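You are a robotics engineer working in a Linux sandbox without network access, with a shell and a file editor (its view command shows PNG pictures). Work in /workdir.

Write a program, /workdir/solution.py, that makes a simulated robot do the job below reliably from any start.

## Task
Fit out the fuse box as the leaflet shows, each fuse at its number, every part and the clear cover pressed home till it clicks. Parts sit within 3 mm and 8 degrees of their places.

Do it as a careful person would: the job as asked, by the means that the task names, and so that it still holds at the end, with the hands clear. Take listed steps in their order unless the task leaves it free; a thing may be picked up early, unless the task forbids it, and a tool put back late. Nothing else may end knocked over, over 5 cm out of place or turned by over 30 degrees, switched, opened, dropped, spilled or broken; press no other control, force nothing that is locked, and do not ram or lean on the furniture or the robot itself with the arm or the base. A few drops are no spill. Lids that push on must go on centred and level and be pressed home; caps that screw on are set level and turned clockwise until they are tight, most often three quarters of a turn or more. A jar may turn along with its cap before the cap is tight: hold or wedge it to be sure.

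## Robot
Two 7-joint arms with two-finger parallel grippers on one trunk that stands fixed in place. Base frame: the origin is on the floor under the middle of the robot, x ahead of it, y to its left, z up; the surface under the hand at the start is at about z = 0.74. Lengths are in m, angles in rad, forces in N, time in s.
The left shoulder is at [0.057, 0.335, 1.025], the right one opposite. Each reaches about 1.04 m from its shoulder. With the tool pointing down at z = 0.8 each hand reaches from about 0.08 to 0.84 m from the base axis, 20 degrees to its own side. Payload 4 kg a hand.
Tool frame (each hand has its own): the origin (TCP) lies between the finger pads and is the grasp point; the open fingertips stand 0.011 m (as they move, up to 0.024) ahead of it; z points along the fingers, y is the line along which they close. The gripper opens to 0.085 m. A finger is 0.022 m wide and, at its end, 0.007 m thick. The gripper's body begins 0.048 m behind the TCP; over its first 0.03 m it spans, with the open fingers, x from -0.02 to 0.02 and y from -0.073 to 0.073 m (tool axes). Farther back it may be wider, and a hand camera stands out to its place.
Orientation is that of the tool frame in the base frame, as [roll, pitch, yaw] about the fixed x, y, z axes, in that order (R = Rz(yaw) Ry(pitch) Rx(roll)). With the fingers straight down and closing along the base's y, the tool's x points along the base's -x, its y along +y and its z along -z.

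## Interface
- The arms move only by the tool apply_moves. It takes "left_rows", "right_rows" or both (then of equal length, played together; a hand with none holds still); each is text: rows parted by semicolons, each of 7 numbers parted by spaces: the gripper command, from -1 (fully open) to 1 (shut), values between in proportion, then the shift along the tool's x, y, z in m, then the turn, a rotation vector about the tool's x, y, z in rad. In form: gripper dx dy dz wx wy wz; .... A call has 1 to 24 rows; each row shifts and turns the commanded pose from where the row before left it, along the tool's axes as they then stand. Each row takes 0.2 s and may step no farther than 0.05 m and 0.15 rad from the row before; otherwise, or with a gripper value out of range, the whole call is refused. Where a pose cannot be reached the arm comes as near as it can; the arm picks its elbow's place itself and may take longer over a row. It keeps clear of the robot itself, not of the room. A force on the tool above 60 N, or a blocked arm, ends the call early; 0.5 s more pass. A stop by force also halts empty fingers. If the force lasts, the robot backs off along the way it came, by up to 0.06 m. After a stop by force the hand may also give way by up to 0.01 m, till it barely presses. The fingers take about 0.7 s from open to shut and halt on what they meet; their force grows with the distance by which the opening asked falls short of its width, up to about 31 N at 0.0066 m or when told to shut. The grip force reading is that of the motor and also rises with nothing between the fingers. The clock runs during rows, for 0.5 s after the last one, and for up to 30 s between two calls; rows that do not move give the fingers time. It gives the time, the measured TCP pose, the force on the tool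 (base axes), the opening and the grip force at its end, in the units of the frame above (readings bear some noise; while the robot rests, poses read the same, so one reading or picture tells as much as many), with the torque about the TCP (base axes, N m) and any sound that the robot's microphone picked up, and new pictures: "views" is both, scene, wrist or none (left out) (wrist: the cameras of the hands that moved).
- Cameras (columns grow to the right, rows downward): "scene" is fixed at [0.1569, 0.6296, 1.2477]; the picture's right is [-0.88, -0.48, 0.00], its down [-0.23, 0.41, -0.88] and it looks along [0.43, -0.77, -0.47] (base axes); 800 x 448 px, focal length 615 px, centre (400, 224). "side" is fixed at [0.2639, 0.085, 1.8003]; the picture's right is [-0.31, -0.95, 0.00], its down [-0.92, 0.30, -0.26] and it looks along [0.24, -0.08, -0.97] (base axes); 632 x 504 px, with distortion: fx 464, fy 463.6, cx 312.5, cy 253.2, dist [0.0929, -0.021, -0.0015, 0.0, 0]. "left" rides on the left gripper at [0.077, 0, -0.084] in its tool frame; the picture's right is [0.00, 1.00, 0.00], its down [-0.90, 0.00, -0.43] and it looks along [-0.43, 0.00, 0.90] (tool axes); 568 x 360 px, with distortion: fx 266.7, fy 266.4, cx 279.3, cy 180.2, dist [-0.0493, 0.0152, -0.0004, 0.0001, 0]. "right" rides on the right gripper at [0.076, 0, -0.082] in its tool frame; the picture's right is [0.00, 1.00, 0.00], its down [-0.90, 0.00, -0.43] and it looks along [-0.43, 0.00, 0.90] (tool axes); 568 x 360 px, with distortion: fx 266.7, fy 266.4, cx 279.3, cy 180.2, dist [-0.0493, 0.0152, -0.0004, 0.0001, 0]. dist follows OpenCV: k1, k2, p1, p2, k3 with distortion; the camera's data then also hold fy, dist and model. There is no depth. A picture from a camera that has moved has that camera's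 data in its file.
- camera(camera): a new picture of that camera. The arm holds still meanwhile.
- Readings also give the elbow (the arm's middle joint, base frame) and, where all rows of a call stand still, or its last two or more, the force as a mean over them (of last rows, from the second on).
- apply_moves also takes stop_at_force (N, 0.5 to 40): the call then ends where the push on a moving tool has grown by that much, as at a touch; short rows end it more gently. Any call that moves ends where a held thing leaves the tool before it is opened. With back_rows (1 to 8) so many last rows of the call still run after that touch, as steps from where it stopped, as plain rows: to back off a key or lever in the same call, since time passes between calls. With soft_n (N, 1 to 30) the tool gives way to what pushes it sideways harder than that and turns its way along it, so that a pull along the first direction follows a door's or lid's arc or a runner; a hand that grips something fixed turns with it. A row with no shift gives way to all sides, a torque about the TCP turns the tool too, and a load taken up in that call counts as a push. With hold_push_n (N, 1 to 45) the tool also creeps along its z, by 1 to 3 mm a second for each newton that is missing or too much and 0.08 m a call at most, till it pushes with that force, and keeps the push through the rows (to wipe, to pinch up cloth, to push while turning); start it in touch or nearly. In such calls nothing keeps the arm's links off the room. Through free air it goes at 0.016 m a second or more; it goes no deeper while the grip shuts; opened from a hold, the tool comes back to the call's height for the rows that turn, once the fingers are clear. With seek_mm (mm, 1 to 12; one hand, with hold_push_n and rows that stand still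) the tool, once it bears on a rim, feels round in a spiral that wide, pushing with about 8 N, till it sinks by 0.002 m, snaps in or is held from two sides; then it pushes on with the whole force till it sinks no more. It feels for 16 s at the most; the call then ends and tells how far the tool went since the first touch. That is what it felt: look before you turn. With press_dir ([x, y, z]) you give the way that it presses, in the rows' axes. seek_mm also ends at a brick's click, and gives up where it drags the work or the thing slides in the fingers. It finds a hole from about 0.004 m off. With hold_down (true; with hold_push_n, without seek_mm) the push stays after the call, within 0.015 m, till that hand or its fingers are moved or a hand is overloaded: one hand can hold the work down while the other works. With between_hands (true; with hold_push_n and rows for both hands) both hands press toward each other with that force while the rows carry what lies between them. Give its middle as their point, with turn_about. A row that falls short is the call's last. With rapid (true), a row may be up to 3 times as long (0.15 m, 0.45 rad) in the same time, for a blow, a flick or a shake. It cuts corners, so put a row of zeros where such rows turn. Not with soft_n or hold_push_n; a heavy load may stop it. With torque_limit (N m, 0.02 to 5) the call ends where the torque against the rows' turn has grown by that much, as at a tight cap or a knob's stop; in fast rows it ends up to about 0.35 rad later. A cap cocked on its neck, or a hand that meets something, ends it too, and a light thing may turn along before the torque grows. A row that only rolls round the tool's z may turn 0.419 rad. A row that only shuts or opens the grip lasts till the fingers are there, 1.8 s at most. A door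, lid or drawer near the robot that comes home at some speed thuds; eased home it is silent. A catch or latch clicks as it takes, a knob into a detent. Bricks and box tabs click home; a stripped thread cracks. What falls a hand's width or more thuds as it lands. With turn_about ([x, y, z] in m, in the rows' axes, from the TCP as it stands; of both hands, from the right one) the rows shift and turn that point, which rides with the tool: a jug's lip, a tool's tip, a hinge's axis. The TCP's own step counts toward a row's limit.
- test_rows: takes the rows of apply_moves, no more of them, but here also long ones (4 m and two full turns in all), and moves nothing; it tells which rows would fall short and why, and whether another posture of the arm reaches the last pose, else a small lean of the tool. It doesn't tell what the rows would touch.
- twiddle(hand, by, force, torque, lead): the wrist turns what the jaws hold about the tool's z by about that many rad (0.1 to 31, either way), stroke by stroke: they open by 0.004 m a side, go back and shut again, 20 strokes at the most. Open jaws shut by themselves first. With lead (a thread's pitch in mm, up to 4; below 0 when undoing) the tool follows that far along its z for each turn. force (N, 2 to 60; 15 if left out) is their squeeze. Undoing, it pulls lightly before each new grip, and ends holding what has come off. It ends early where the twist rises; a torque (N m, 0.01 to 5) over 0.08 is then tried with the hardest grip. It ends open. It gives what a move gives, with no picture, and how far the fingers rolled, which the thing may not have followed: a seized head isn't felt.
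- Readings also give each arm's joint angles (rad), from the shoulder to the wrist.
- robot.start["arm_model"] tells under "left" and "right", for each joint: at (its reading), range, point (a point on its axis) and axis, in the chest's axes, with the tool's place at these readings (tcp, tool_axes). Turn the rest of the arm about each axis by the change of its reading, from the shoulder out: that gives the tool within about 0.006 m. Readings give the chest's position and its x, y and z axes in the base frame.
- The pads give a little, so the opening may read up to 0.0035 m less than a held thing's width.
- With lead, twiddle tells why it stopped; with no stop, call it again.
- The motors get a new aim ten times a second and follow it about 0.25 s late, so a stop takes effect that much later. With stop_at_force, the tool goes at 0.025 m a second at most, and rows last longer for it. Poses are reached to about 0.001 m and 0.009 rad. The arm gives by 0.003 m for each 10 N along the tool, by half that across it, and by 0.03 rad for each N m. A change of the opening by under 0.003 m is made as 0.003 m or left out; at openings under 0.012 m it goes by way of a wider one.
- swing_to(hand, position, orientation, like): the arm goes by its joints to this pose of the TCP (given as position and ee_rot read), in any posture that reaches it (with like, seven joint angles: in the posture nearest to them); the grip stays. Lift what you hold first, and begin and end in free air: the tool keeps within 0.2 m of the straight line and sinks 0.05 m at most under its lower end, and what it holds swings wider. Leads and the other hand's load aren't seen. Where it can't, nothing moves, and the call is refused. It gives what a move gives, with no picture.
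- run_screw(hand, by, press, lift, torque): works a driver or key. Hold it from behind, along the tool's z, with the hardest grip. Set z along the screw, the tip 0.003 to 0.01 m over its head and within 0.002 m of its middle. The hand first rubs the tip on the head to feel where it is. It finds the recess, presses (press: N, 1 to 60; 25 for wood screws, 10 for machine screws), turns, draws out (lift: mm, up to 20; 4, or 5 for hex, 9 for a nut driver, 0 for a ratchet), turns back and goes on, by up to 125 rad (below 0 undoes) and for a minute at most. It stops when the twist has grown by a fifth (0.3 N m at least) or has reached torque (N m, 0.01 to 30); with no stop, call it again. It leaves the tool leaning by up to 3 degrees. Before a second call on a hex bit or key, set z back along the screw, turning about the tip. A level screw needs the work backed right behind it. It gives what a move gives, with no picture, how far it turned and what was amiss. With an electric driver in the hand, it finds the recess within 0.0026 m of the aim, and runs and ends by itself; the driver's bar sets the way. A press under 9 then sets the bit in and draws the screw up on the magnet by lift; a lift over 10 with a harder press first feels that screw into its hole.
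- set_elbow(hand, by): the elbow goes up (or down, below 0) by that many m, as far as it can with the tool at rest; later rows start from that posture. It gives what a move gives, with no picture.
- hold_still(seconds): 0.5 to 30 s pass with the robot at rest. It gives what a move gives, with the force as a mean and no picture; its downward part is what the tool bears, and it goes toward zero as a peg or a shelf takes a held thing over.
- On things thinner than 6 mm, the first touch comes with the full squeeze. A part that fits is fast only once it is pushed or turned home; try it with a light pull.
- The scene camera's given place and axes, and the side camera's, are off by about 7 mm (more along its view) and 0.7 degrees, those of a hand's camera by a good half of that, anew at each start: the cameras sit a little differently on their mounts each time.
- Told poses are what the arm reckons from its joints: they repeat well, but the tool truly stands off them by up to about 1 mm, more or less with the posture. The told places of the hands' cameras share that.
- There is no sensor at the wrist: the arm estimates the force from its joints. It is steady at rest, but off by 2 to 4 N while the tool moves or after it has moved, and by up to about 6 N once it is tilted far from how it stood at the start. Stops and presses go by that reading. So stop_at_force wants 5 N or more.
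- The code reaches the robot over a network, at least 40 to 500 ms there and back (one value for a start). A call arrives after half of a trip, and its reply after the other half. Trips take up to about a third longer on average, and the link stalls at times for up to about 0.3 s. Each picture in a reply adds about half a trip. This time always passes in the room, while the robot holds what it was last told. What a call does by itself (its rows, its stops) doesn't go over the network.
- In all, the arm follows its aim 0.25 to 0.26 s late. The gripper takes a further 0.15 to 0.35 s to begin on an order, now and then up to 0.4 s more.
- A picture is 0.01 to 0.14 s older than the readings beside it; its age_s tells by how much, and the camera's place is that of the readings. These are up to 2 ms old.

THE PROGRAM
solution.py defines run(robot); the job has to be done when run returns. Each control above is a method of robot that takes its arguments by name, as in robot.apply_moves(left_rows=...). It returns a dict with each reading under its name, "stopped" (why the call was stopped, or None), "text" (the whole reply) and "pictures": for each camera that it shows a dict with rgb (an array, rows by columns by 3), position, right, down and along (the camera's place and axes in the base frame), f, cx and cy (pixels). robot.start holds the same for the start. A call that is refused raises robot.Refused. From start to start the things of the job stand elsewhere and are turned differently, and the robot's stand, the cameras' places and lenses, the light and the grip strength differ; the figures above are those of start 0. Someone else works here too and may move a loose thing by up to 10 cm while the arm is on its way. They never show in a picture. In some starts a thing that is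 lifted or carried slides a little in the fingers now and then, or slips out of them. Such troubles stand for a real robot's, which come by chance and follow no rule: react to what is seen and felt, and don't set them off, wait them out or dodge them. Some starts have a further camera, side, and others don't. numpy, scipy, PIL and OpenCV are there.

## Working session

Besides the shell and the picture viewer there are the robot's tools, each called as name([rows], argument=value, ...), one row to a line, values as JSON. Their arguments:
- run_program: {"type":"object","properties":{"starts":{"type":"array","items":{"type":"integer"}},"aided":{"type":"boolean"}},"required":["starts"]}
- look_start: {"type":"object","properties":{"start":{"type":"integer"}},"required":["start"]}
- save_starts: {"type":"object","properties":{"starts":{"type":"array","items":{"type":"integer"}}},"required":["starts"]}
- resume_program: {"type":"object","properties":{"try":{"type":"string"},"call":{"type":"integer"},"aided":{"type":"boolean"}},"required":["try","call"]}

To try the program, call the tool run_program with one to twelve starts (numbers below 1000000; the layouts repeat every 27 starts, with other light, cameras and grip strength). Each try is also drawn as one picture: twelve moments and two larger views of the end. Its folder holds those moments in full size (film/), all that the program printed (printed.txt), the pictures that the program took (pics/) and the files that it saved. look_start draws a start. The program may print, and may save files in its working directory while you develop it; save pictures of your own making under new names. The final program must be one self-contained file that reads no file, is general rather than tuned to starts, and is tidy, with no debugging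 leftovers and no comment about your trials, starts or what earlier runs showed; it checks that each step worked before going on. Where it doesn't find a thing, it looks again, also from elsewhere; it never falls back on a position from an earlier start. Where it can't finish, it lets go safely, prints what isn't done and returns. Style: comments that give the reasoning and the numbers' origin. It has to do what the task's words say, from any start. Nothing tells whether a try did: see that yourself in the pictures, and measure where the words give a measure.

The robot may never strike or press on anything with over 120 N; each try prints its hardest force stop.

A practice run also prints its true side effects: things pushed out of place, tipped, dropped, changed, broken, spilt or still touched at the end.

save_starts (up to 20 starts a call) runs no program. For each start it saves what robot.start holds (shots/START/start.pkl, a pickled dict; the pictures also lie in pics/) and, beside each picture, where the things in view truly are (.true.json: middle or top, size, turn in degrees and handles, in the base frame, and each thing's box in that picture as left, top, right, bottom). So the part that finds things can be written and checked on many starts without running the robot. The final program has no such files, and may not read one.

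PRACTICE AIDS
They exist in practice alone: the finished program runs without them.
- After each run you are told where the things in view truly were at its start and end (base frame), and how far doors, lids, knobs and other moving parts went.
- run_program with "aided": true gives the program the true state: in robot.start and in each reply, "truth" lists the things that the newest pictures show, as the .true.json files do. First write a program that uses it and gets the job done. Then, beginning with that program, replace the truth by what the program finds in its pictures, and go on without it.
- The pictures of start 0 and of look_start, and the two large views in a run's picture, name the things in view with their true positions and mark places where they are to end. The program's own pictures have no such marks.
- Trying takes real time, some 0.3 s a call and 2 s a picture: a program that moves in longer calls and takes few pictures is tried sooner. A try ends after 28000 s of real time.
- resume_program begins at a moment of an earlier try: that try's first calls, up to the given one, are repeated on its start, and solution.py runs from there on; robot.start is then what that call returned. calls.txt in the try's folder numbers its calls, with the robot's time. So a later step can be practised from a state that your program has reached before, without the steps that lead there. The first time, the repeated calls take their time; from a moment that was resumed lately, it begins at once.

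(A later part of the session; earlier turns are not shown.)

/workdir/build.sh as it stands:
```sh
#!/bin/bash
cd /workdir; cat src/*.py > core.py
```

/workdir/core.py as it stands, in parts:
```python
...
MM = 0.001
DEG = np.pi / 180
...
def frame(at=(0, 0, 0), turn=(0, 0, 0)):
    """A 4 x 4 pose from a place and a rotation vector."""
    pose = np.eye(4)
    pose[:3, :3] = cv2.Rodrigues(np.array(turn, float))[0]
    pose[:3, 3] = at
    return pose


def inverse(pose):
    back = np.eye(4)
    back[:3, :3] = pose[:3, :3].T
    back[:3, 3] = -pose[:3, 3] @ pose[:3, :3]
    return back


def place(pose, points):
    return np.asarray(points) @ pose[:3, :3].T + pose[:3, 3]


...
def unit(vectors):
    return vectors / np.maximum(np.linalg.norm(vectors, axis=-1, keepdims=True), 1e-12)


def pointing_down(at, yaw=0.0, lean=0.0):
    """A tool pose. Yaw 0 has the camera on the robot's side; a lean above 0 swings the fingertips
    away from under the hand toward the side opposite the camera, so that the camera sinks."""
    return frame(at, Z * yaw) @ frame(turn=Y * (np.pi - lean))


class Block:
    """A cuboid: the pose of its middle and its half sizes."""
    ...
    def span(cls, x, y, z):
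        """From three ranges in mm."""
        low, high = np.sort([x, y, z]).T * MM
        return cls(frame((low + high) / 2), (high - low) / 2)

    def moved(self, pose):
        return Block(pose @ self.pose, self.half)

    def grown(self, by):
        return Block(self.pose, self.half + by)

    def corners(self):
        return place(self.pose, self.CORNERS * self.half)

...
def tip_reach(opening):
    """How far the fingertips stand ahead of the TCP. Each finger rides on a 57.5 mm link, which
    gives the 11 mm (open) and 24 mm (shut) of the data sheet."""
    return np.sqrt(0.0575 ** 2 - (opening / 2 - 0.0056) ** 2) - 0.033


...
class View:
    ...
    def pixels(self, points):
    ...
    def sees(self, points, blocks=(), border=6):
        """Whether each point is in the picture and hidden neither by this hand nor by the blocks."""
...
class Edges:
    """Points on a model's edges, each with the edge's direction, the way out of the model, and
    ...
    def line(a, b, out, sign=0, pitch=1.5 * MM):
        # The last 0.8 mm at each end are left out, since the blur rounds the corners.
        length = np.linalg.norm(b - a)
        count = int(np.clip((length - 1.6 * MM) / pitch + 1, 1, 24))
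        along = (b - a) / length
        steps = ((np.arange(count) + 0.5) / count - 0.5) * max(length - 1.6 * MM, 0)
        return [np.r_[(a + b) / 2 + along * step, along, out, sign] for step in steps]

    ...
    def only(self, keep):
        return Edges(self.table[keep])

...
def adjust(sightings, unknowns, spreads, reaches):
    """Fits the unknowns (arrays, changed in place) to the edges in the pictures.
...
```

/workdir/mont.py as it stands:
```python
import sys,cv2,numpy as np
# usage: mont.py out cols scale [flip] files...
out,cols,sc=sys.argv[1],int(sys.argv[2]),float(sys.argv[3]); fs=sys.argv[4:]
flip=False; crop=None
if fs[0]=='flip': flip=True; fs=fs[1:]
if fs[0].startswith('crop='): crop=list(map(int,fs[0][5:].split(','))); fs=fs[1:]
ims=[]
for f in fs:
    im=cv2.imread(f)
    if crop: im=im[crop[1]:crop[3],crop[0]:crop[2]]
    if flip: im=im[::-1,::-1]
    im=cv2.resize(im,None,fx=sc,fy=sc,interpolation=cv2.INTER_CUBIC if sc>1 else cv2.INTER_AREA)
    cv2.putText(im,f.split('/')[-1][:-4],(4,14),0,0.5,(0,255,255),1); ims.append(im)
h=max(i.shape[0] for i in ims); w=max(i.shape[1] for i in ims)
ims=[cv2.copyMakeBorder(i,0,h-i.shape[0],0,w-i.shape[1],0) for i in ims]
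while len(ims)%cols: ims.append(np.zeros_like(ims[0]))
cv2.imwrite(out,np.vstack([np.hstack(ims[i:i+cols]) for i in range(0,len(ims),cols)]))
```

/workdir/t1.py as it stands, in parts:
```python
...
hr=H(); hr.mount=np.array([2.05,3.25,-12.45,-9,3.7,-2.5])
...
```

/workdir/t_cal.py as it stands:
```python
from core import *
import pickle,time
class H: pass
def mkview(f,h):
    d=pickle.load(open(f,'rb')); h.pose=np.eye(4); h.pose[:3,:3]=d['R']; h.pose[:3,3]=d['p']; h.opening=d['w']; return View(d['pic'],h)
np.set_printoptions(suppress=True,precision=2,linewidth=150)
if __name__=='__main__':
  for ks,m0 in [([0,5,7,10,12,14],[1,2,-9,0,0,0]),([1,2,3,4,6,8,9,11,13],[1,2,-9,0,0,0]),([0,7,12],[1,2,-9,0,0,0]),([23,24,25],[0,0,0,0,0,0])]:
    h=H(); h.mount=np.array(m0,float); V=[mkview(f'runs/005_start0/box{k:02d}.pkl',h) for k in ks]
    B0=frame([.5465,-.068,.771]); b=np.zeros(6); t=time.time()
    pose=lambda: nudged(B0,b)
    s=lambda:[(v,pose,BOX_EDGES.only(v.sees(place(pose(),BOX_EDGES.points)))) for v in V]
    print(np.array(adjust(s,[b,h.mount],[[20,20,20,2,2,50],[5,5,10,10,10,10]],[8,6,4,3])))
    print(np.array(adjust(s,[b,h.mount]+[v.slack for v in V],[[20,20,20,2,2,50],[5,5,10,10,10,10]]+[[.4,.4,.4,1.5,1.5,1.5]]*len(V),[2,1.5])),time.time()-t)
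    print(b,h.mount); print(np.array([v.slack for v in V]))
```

View /workdir/tmp/a.png

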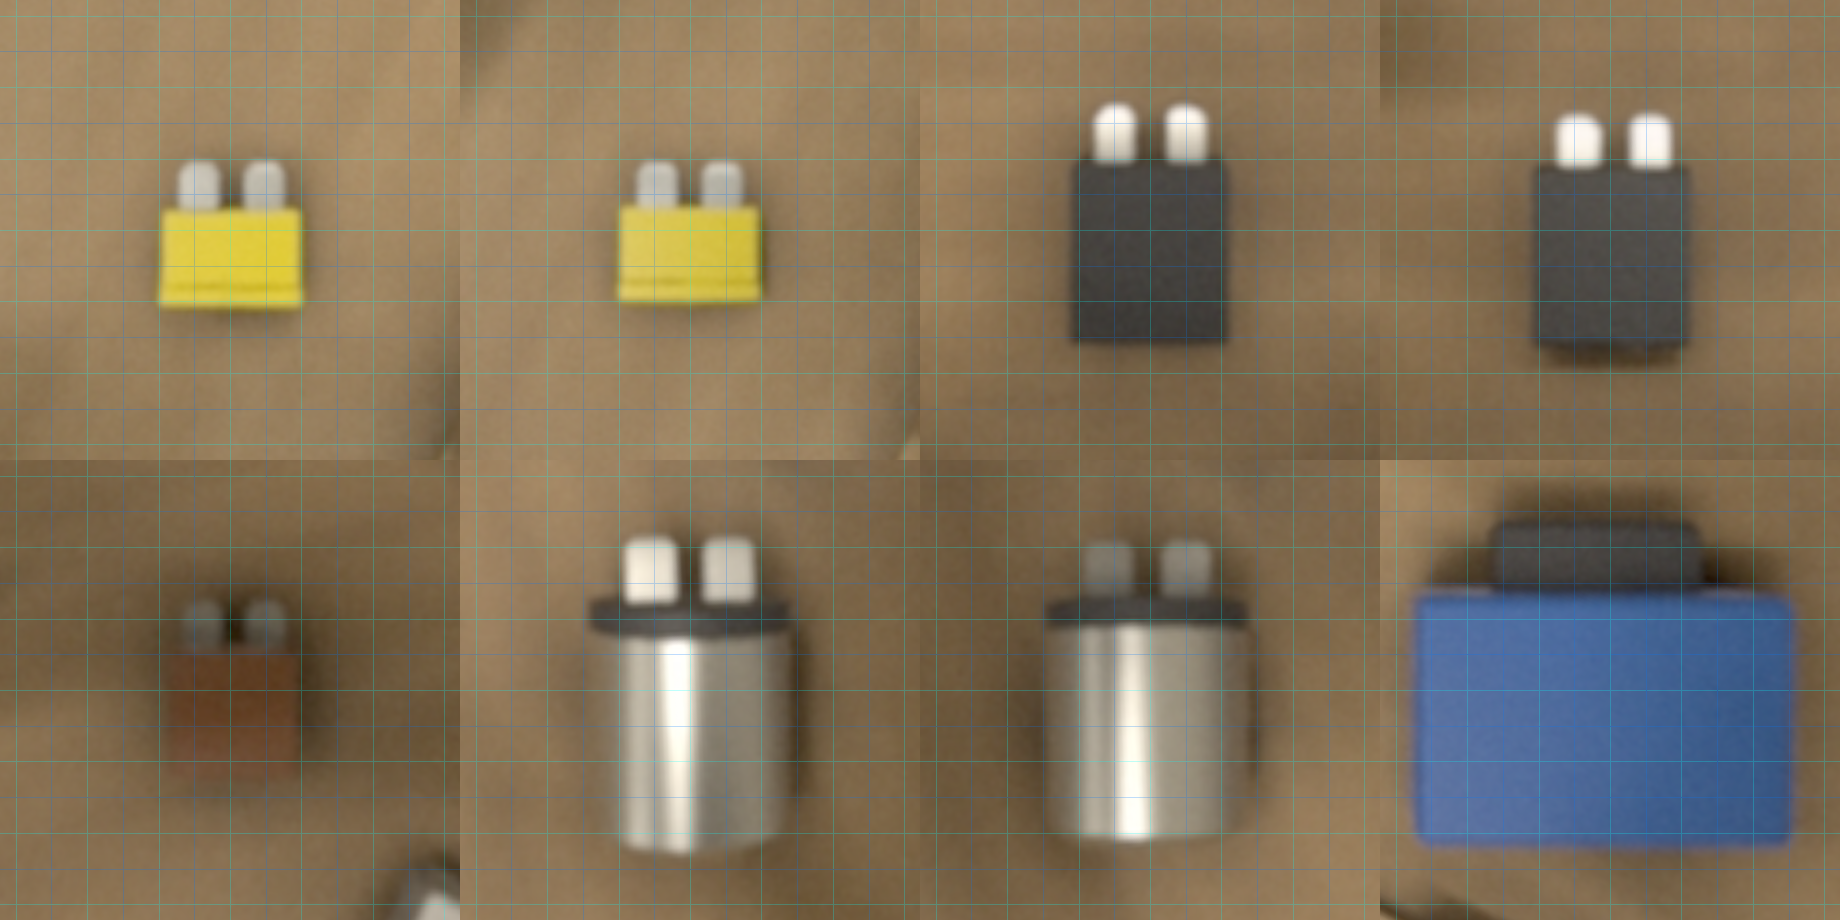

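```bash
cd /workdir
cat > src/e_parts.py <<'E'


# ---------------------------------------------------------------- the parts

class Kind:
    """A kind of part. Its frame is that of the box when it is seated: the origin where the pins
    leave the body, x along its width, y across it and z toward its top. Sizes are in mm."""

    def __init__(self, name, body, pins, grip):
        self.name = name
        self.width, self.thickness, self.height = np.array(body) * MM
        self.body = Block.span((-body[0] / 2, body[0] / 2), (-body[1] / 2, body[1] / 2), (0, body[2]))
        self.pins = [Block.span(*pin) for pin in pins]
        self.pin_length = -min(pin.corners()[:, 2].min() for pin in self.pins)
        self.blocks = [self.body] + self.pins
        self.grip = grip * MM       # how high on the body the fingertips' nearer corner holds it


def blades(inner, outer, length, rows=(0,)):
    return [((side * inner, side * outer), (y - 0.6, y + 0.6), (-length, 0)) for side in (-1, 1) for y in rows]


FUSE = Kind("fuse", (19.6, 5.6, 13.3), blades(1.7, 7.4, 6.7), 9.5)
RELAY = Kind("relay", (22, 15, 25.3), blades(2.1, 8, 7.7, (-4, 4)), 18)
DIODE = Kind("diode", (18, 10.6, 17), blades(1.7, 7.2, 7), 12)
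FLASHER = Kind("flasher", (28, 28, 33), blades(1.7, 9.1, 9), 20)
IGNITER = Kind("igniter", (53.3, 24, 35.5), [((-14.5, 14.5), (-6, 6), (-11.5, 0))], 20)


def lying(kind, x, y, heading, floor):
    """The pose of a part that lies flat with the middle of its body at x, y and its pins toward the heading."""
    pose = frame((x, y, floor + kind.thickness / 2), Z * (heading - np.pi / 2)) @ frame(turn=-X * np.pi / 2)
    return pose @ frame(turn=Y * np.pi) @ frame(-Z * kind.height / 2)


def outline(block, eye):
    """The edges of a block that bound it as seen from the eye."""
    local = place(inverse(block.pose), eye)
    axes, rows = block.pose[:3, :3].T, []
    for along in range(3):
        i, j = (along + 1) % 3, (along + 2) % 3
        for side_i, side_j in itertools.product((-1, 1), repeat=2):
            if (side_i * local[i] > block.half[i]) != (side_j * local[j] > block.half[j]) and block.half[along] > MM:
                out = side_i * axes[i] * block.half[i] + side_j * axes[j] * block.half[j]
                middle, reach = block.pose[:3, 3] + out, axes[along] * block.half[along]
                rows += Edges.line(middle - reach, middle + reach, unit(out))
    return rows


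def part_edges(kind, pose, view, others=()):
    """The part's edges that this view shows."""
    eye = place(inverse(pose), view.eye)
    edges = Edges([row for block in kind.blocks for row in outline(block, eye)])
    solid = [block.grown(-0.3 * MM).moved(pose) for block in kind.blocks]
    return edges.only(view.sees(place(pose, edges.points), [*solid, *others]))


def leaning_grip(kind, lean):
    """The tool's pose in the part's frame for a grip across the width, leaning by so much from the
    part's axis. One corner of each fingertip just clears the table that the part lies on."""
    tool = pointing_down((0, 0, 0), np.pi / 2, lean)
    depth = min(kind.thickness / 2 - 0.4 * MM, 9 * MM)
    tool[:3, 3] = np.array([0, depth, kind.grip]) - place(tool, (-0.011, 0, tip_reach(kind.width)))
    return tool
E
./build.sh; cat >> xl.py <<'E'
def fit_flat(kind,views,x,y,heading,floor=0.74,reaches=(5,4,3,2,1.5)):
    s=np.zeros(4); pose=lambda: lying(kind,x+s[0]*MM,y+s[1]*MM,heading+s[2]*MM,floor+s[3]*MM)
    q=adjust(lambda:[(v,pose,part_edges(kind,pose(),v)) for v in views],[s],[[5,5,200,.01 if len(views)<2 else 1]],reaches)
    print('fit',kind.name,s,np.array(q)); return pose()
def draw(v,items,name,sc=5,r=60):
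    c=v.pixels(items[0][0][:3,3]).astype(int); x0,y0=max(c[0]-r,0),max(c[1]-r,0)
    im=cv2.resize((255*(v.rgb[y0:y0+2*r,x0:x0+2*r]/255)**.7).astype(np.uint8),None,fx=sc,fy=sc,interpolation=cv2.INTER_CUBIC)
    for pose,e in items:
        for u in (v.pixels(place(pose,e.points))-[x0,y0]+.5)*sc-.5: cv2.circle(im,tuple(u.round().astype(int)),1,(255,0,255),-1)
    cv2.imwrite(name,im[...,::-1])
MR=np.array([2.05,3.25,-12.45,-9,3.7,-2.5]); ML=np.array([-.33,-1.63,-4.62,-6.27,-3.25,8.06])
BR=frame([.5468,-.068,.7707]); BL=frame([.5473,-.0687,.7729])
E
python3 - <<'E'
from xl import *
from t_cal import mkview,H
P=lying(FUSE,0,0,np.pi/2,0); print(P, place(P,[0,0,-.01]), place(P,[0,-.01,0]))
hl=H(); hl.mount=ML; hr=H(); hr.mount=MR
for n,k,h,c,fs,fl in [('fuse',FUSE,hl,(.472,.1075,118),range(5),.742),('relay',RELAY,hr,(.4675,-.447,179),(0,1,2,4),.74),('dio',DIODE,hr,(.655,-.602,-16),range(3),.74),('ign',IGNITER,hr,(.694,-.3475,26),range(4),.74)]:
    V=[mkview(f'runs/007_start0/{n}{i}.pkl',h) for i in fs]
    for v in V: fit_flat(k,[v],c[0],c[1],c[2]*DEG,fl)
    P=fit_flat(k,V,c[0],c[1],c[2]*DEG,fl)
    for i in range(3): draw(V[i-1],[(P,part_edges(k,P,V[i-1]))],f'tmp/d_{n}{i}.png',3 if n=='ign' else 5,75 if n=='ign' else 45)
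print(lying(FUSE,0,0,np.pi/2,0)@leaning_grip(FUSE,30*DEG))
E
python3 mont.py tmp/a.png 6 0.7 tmp/d_*.png
```

```text
[[-1.    0.    0.   -0.  ]
 [-0.    0.   -1.    0.01]
 [-0.   -1.   -0.    0.  ]
 [ 0.    0.    0.    1.  ]] [-0.    0.02  0.  ] [-0.    0.01  0.01]
fit fuse [  0.58  -0.94 -11.33  -0.  ] [0.61]
fit fuse [  0.74  -0.97 -18.55  -0.  ] [0.78]
fit fuse [ 0.97 -1.   -3.54 -0.  ] [0.58]
fit fuse [  0.92  -0.06 -12.25  -0.  ] [0.68]
fit fuse [  0.79  -1.08 -17.03  -0.  ] [0.5]
fit fuse [ 0.86 -0.9  -9.11 -0.71] [0.56 0.79 0.75 0.46 0.54]
fit relay [ 0.05 -0.16 -6.31  0.  ] [0.9]
fit relay [-0.01  0.01 -3.87  0.  ] [0.77]
fit relay [ -0.03  -0.11 -17.68   0.  ] [0.7]
fit relay [-0.07 -0.85 -4.78 -0.  ] [0.72]
fit relay [  0.    -0.13 -10.67  -0.8 ] [0.86 0.77 0.72 0.68]
fit diode [-2.03 -0.41  2.98 -0.  ] [0.77]
fit diode [-1.22  0.52 -7.4  -0.  ] [0.74]
fit diode [ -0.71  -0.16 -12.14   0.  ] [0.68]
fit diode [-0.84 -0.2  -6.24 -1.03] [0.7  0.74 0.65]
fit igniter [ 0.48  0.25  9.87 -0.  ] [0.47]
fit igniter [ 0.15  0.42 -3.74 -0.  ] [0.81]
fit igniter [ 0.63  0.01 -9.28 -0.  ] [0.61]
fit igniter [ 0.51  0.37 -1.06 -0.  ] [0.4]
fit igniter [ 0.4   0.39 -3.63 -2.16] [0.69 0.6  0.73 0.56]
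[[-0.    1.   -0.    0.  ]
 [ 0.5   0.    0.87 -0.02]
 [ 0.87 -0.   -0.5   0.02]
 [ 0.    0.    0.    1.  ]]
```

View /workdir/tmp/a.png

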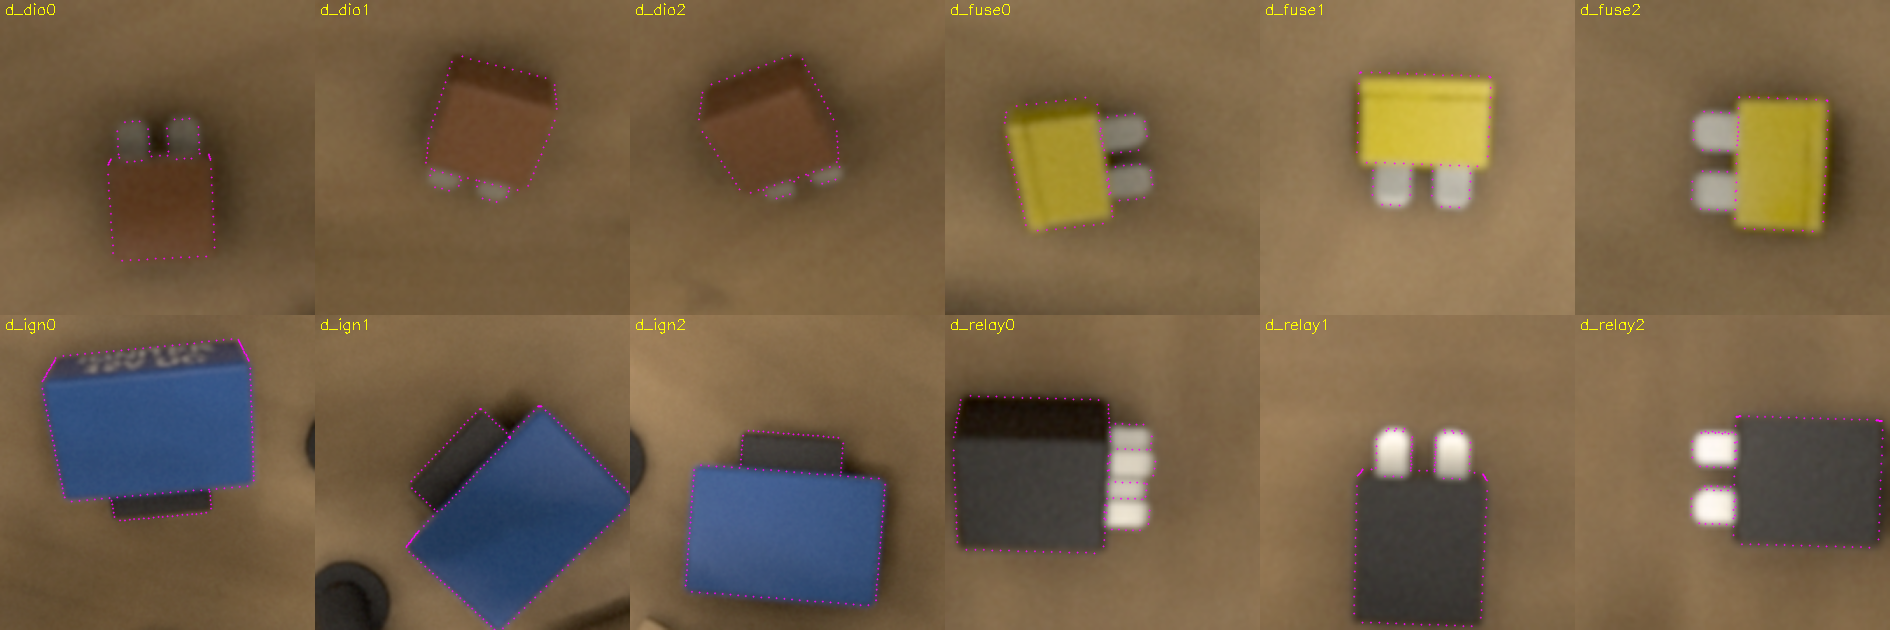

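```bash
cd /workdir && ls && wc -l src/*.py xl.py && nproc && free -g
```

```text
__pycache__
ba.py
build.sh
core.py
explib.py
mont.py
pics
runs
shots
solution.py
src
start0
t1.py
t_cal.py
tmp
tools.py
vis.py
xl.py
  108 src/a_base.py
  137 src/b_hand.py
  160 src/c_see.py
   18 src/d_box.py
   64 src/e_parts.py
   38 xl.py
  525 total
2
               total        used        free      shared  buff/cache   available
Mem:               3           0           3           0           0           3
Swap:              0           0           0
```

```bash
cd /workdir && cat src/a_base.py src/b_hand.py
```

```text
import itertools

import cv2
import numpy as np
from scipy.ndimage import map_coordinates
from scipy.spatial.transform import Rotation

MM = 0.001
DEG = np.pi / 180
X, Y, Z = np.eye(3)


# ---------------------------------------------------------------- geometry

def frame(at=(0, 0, 0), turn=(0, 0, 0)):
    """A 4 x 4 pose from a place and a rotation vector."""
    pose = np.eye(4)
    pose[:3, :3] = cv2.Rodrigues(np.array(turn, float))[0]
    pose[:3, 3] = at
    return pose


def inverse(pose):
    back = np.eye(4)
    back[:3, :3] = pose[:3, :3].T
    back[:3, 3] = -pose[:3, 3] @ pose[:3, :3]
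    return back


def place(pose, points):
    return np.asarray(points) @ pose[:3, :3].T + pose[:3, 3]


def turn_of(pose):
    return Rotation.from_matrix(pose[:3, :3]).as_rotvec()


def shifted(pose, by):
    return frame(by) @ pose


def nudged(pose, step):
    """The pose after a small step in its own axes: three shifts in mm, three turns in mrad."""
    return pose @ frame(step[:3] * MM, step[3:] * MM)


def apart(a, b):
    """Distance and angle between two poses."""
    return np.linalg.norm(a[:3, 3] - b[:3, 3]), np.linalg.norm(turn_of(inverse(a) @ b))


def between(a, b, share):
    pose = a @ frame(turn=turn_of(inverse(a) @ b) * share)
    pose[:3, 3] = a[:3, 3] + (b[:3, 3] - a[:3, 3]) * share
    return pose


def unit(vectors):
    return vectors / np.maximum(np.linalg.norm(vectors, axis=-1, keepdims=True), 1e-12)


def pointing_down(at, yaw=0.0, lean=0.0):
    """A tool pose. Yaw 0 has the camera on the robot's side; a lean above 0 swings the fingertips
    away from under the hand toward the side opposite the camera, so that the camera sinks."""
    return frame(at, Z * yaw) @ frame(turn=Y * (np.pi - lean))


class Block:
    """A cuboid: the pose of its middle and its half sizes."""

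    CORNERS = np.array(list(itertools.product((-1, 1), repeat=3)))

    def __init__(self, pose, half):
        self.pose, self.half = pose, np.array(half, float)

    @classmethod
    def span(cls, x, y, z):
        """From three ranges in mm."""
        low, high = np.sort([x, y, z]).T * MM
        return cls(frame((low + high) / 2), (high - low) / 2)

    def moved(self, pose):
        return Block(pose @ self.pose, self.half)

    def grown(self, by):
        return Block(self.pose, self.half + by)

    def corners(self):
        return place(self.pose, self.CORNERS * self.half)

    def distance(self, points):
        """How far the points are outside (below 0: inside)."""
        out = np.abs((points - self.pose[:3, 3]) @ self.pose[:3, :3]) - self.half
        return np.linalg.norm(np.maximum(out, 0), axis=-1) + np.minimum(out.max(-1), 0)

    def hides(self, points, eye):
        """Whether the block stands between the eye and each point."""
        back = inverse(self.pose)
        start = place(back, eye)
        way = place(back, points) - start
        way[np.abs(way) < 1e-9] = 1e-9
        near, far = np.sort([(-self.half - start) / way, (self.half - start) / way], axis=0)
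        enter, leave = near.max(-1), far.min(-1)
        return (enter < leave) & (enter < 1) & (leave > 0)


def all_moved(blocks, pose):
    return [block.moved(pose) for block in blocks]


# ---------------------------------------------------------------- the robot

FULL_OPENING = 0.085
WRIST_TO_TCP, SHOULDER_TO_WRIST = 0.3095, 0.730      # from the arm model, the elbow not quite straight
CAMERA = frame((0.0765, 0, -0.083), -Y * 25.5 * DEG)     # its z is the line of sight


def tip_reach(opening):
    """How far the fingertips stand ahead of the TCP. Each finger rides on a 57.5 mm link, which
    gives the 11 mm (open) and 24 mm (shut) of the data sheet."""
    return np.sqrt(0.0575 ** 2 - (opening / 2 - 0.0056) ** 2) - 0.033


def hand_blocks(opening):
    """The hand's outline in the tool frame, measured in pictures from the other hand."""
    inner, tip = opening / 2 / MM, tip_reach(opening) / MM
    blocks = []
    for side in (-1, 1):
        blocks += [Block.span((-11, 11), side * np.array([inner, inner + 7.5]), (tip - 38, tip)),
                   Block.span((-8, 8), side * np.array([inner + 7, inner + 13]), (tip - 38, tip - 5)),
                   Block.span((-14, 14), side * np.array([inner, inner + 14]), (tip - 55, tip - 28)),
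                   Block.span((-18, 18), side * np.array([inner, inner + 34]), (tip - 65, tip - 40)),
                   Block.span((-20, 20), side * np.array([inner, 75]), (-95, tip - 62))]
    return blocks + [Block.span((-20, 20), (-42, 42), (-100, -48)),       # palm
                     Block.span((-38, 38), (-38, 38), (-310, -98)),       # wrist
                     Block.span((-57, -30), (-18, 18), (-120, -79)),      # plug
                     Block.span((38, 82), (-46, 46), (-163, -138)),       # the arm's own sensor head
                     Block.span((61, 99), (-20, 20), (-117, -83))]        # camera


class Chain:
    """One arm's kinematics, from the model in robot.start."""

    def __init__(self, start, name):
        model = start["arm_model"][name]
        chest = frame(start["chest position"])
        chest[:3, :3] = np.transpose(start["chest axes"])
        self.rest = np.array(model["at"])
        self.low, self.high = np.transpose(model["range"])
        self.points = place(chest, model["point"])
        self.axes = unit(np.array(model["axis"]) @ chest[:3, :3].T)
        self.tool = chest @ frame(model["tcp"], Rotation.from_matrix(np.transpose(model["tool_axes"])).as_rotvec())

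    def forward(self, joints):
        """The tool's pose, and each joint's point and axis."""
        pose, points, axes = np.eye(4), [], []
        for point, axis, angle in zip(self.points, self.axes, joints - self.rest):
            points.append(pose[:3, :3] @ point + pose[:3, 3])
            axes.append(pose[:3, :3] @ axis)
            link = frame(turn=axis * angle)
            link[:3, 3] = point - link[:3, :3] @ point
            pose = pose @ link
        return pose @ self.tool, np.array(points), np.array(axes)

    def solve(self, goal, joints, margin=0.12):
        """Joint angles near the given ones that reach the goal, a margin inside their ranges, or None."""
        low, high = self.low + margin, self.high - margin
        joints = np.clip(joints, low, high)
        for _ in range(40):
            pose, points, axes = self.forward(joints)
            miss = np.r_[goal[:3, 3] - pose[:3, 3], 0.3 * cv2.Rodrigues(goal[:3, :3] @ pose[:3, :3].T)[0].ravel()]
            if np.linalg.norm(miss) < 0.0005:
                return joints
            slope = np.vstack([np.cross(axes, pose[:3, 3] - points).T, 0.3 * axes.T])
            for _ in range(2):
                step = slope.T @ np.linalg.solve(slope @ slope.T + 1e-4 * np.eye(6), miss)
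                slope = slope * ~((joints <= low) & (step < 0) | (joints >= high) & (step > 0))
            joints = np.clip(joints + step * min(1, 0.5 / max(np.abs(step).max(), 1e-9)), low, high)
        return None

    def ease(self, joints):
        """A cost that is low for a posture with the elbow up and no joint near its stop."""
        room = np.minimum(joints - self.low, self.high - joints)
        return np.exp(-room / 0.25).sum() - 3 * self.forward(joints)[1][3, 2]

    def posture(self, goal, now):
        """A good posture for the goal that is not far from the present one, or None."""
        shoulder, wrist = self.points[1], place(goal, -Z * WRIST_TO_TCP)
        if np.linalg.norm(wrist - shoulder) > SHOULDER_TO_WRIST:
            return None
        heading = np.arctan2(*(wrist - shoulder)[1::-1]) * self.axes[0, 2]
        seeds = [now] + [np.array([heading, 0.8, 0, 1.4, 0, bend, roll])
                         for bend, roll in ((1, -2.1), (1, 0), (1, 2.1), (-0.7, -1.5), (-0.7, 1.5))]
        found = [joints for joints in (self.solve(goal, seed) for seed in seeds) if joints is not None]
        return min(found, key=lambda joints: self.ease(joints) + 0.05 * np.abs(joints - now).sum(), default=None)


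class Hand:
    """One arm with its gripper and camera."""

    def __init__(self, robot, name):
        self.robot, self.name = robot, name
        self.chain = Chain(robot.start, name)
        self.mount = np.zeros(6)        # the camera's true pose against its told one
        self.asked = FULL_OPENING
        self.read(robot.start)

    def read(self, reply):
        self.reply = reply
        self.pose = frame(reply[self.name + "_position"],
                          Rotation.from_euler("xyz", reply[self.name + "_ee_rot"]).as_rotvec())
        self.opening = reply[self.name + "_gripper_width"]
        self.force = np.array(reply[self.name + "_wrist_force"])
        self.joints = np.array(reply[self.name + "_joint angles"])
        return reply

    def rows(self, goals, step):
        """Rows from the measured pose through the goals, within 0.05 m and 0.15 rad each."""
        grip, last, rows = np.clip(1 - 2 * self.asked / FULL_OPENING, -1, 1), self.pose, []
        for goal in goals:
            distance, angle = apart(last, goal)
            count, first = int(max(distance / step, angle / 0.148)) + 1, last
            for k in range(count):
                pose = between(first, goal, (k + 1) / count)
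                change, last = inverse(last) @ pose, pose
                rows.append(" ".join(f"{value:.6f}" for value in (grip, *change[:3, 3], *turn_of(change))))
        return rows

    def move(self, *goals, opening=None, step=0.048, **options):
        """Goes through the goals in straight lines. Gives False if the robot stopped early."""
        self.asked = self.asked if opening is None else opening
        rows = self.rows(goals or [self.pose], step)
        for first in range(0, len(rows), 24):
            self.read(self.robot.apply_moves(**{self.name + "_rows": "; ".join(rows[first:first + 24])}, **options))
            if self.reply["stopped"]:
                return False
        return True

    def swing(self, goal, joints):
        angles = Rotation.from_matrix(goal[:3, :3]).as_euler("xyz")
        self.read(self.robot.swing_to(hand=self.name, position=goal[:3, 3].tolist(), orientation=angles.tolist(),
                                      like=joints.tolist()))

    def look(self):
        return View(self.robot.camera(camera=self.name)["pictures"][self.name], self)
```

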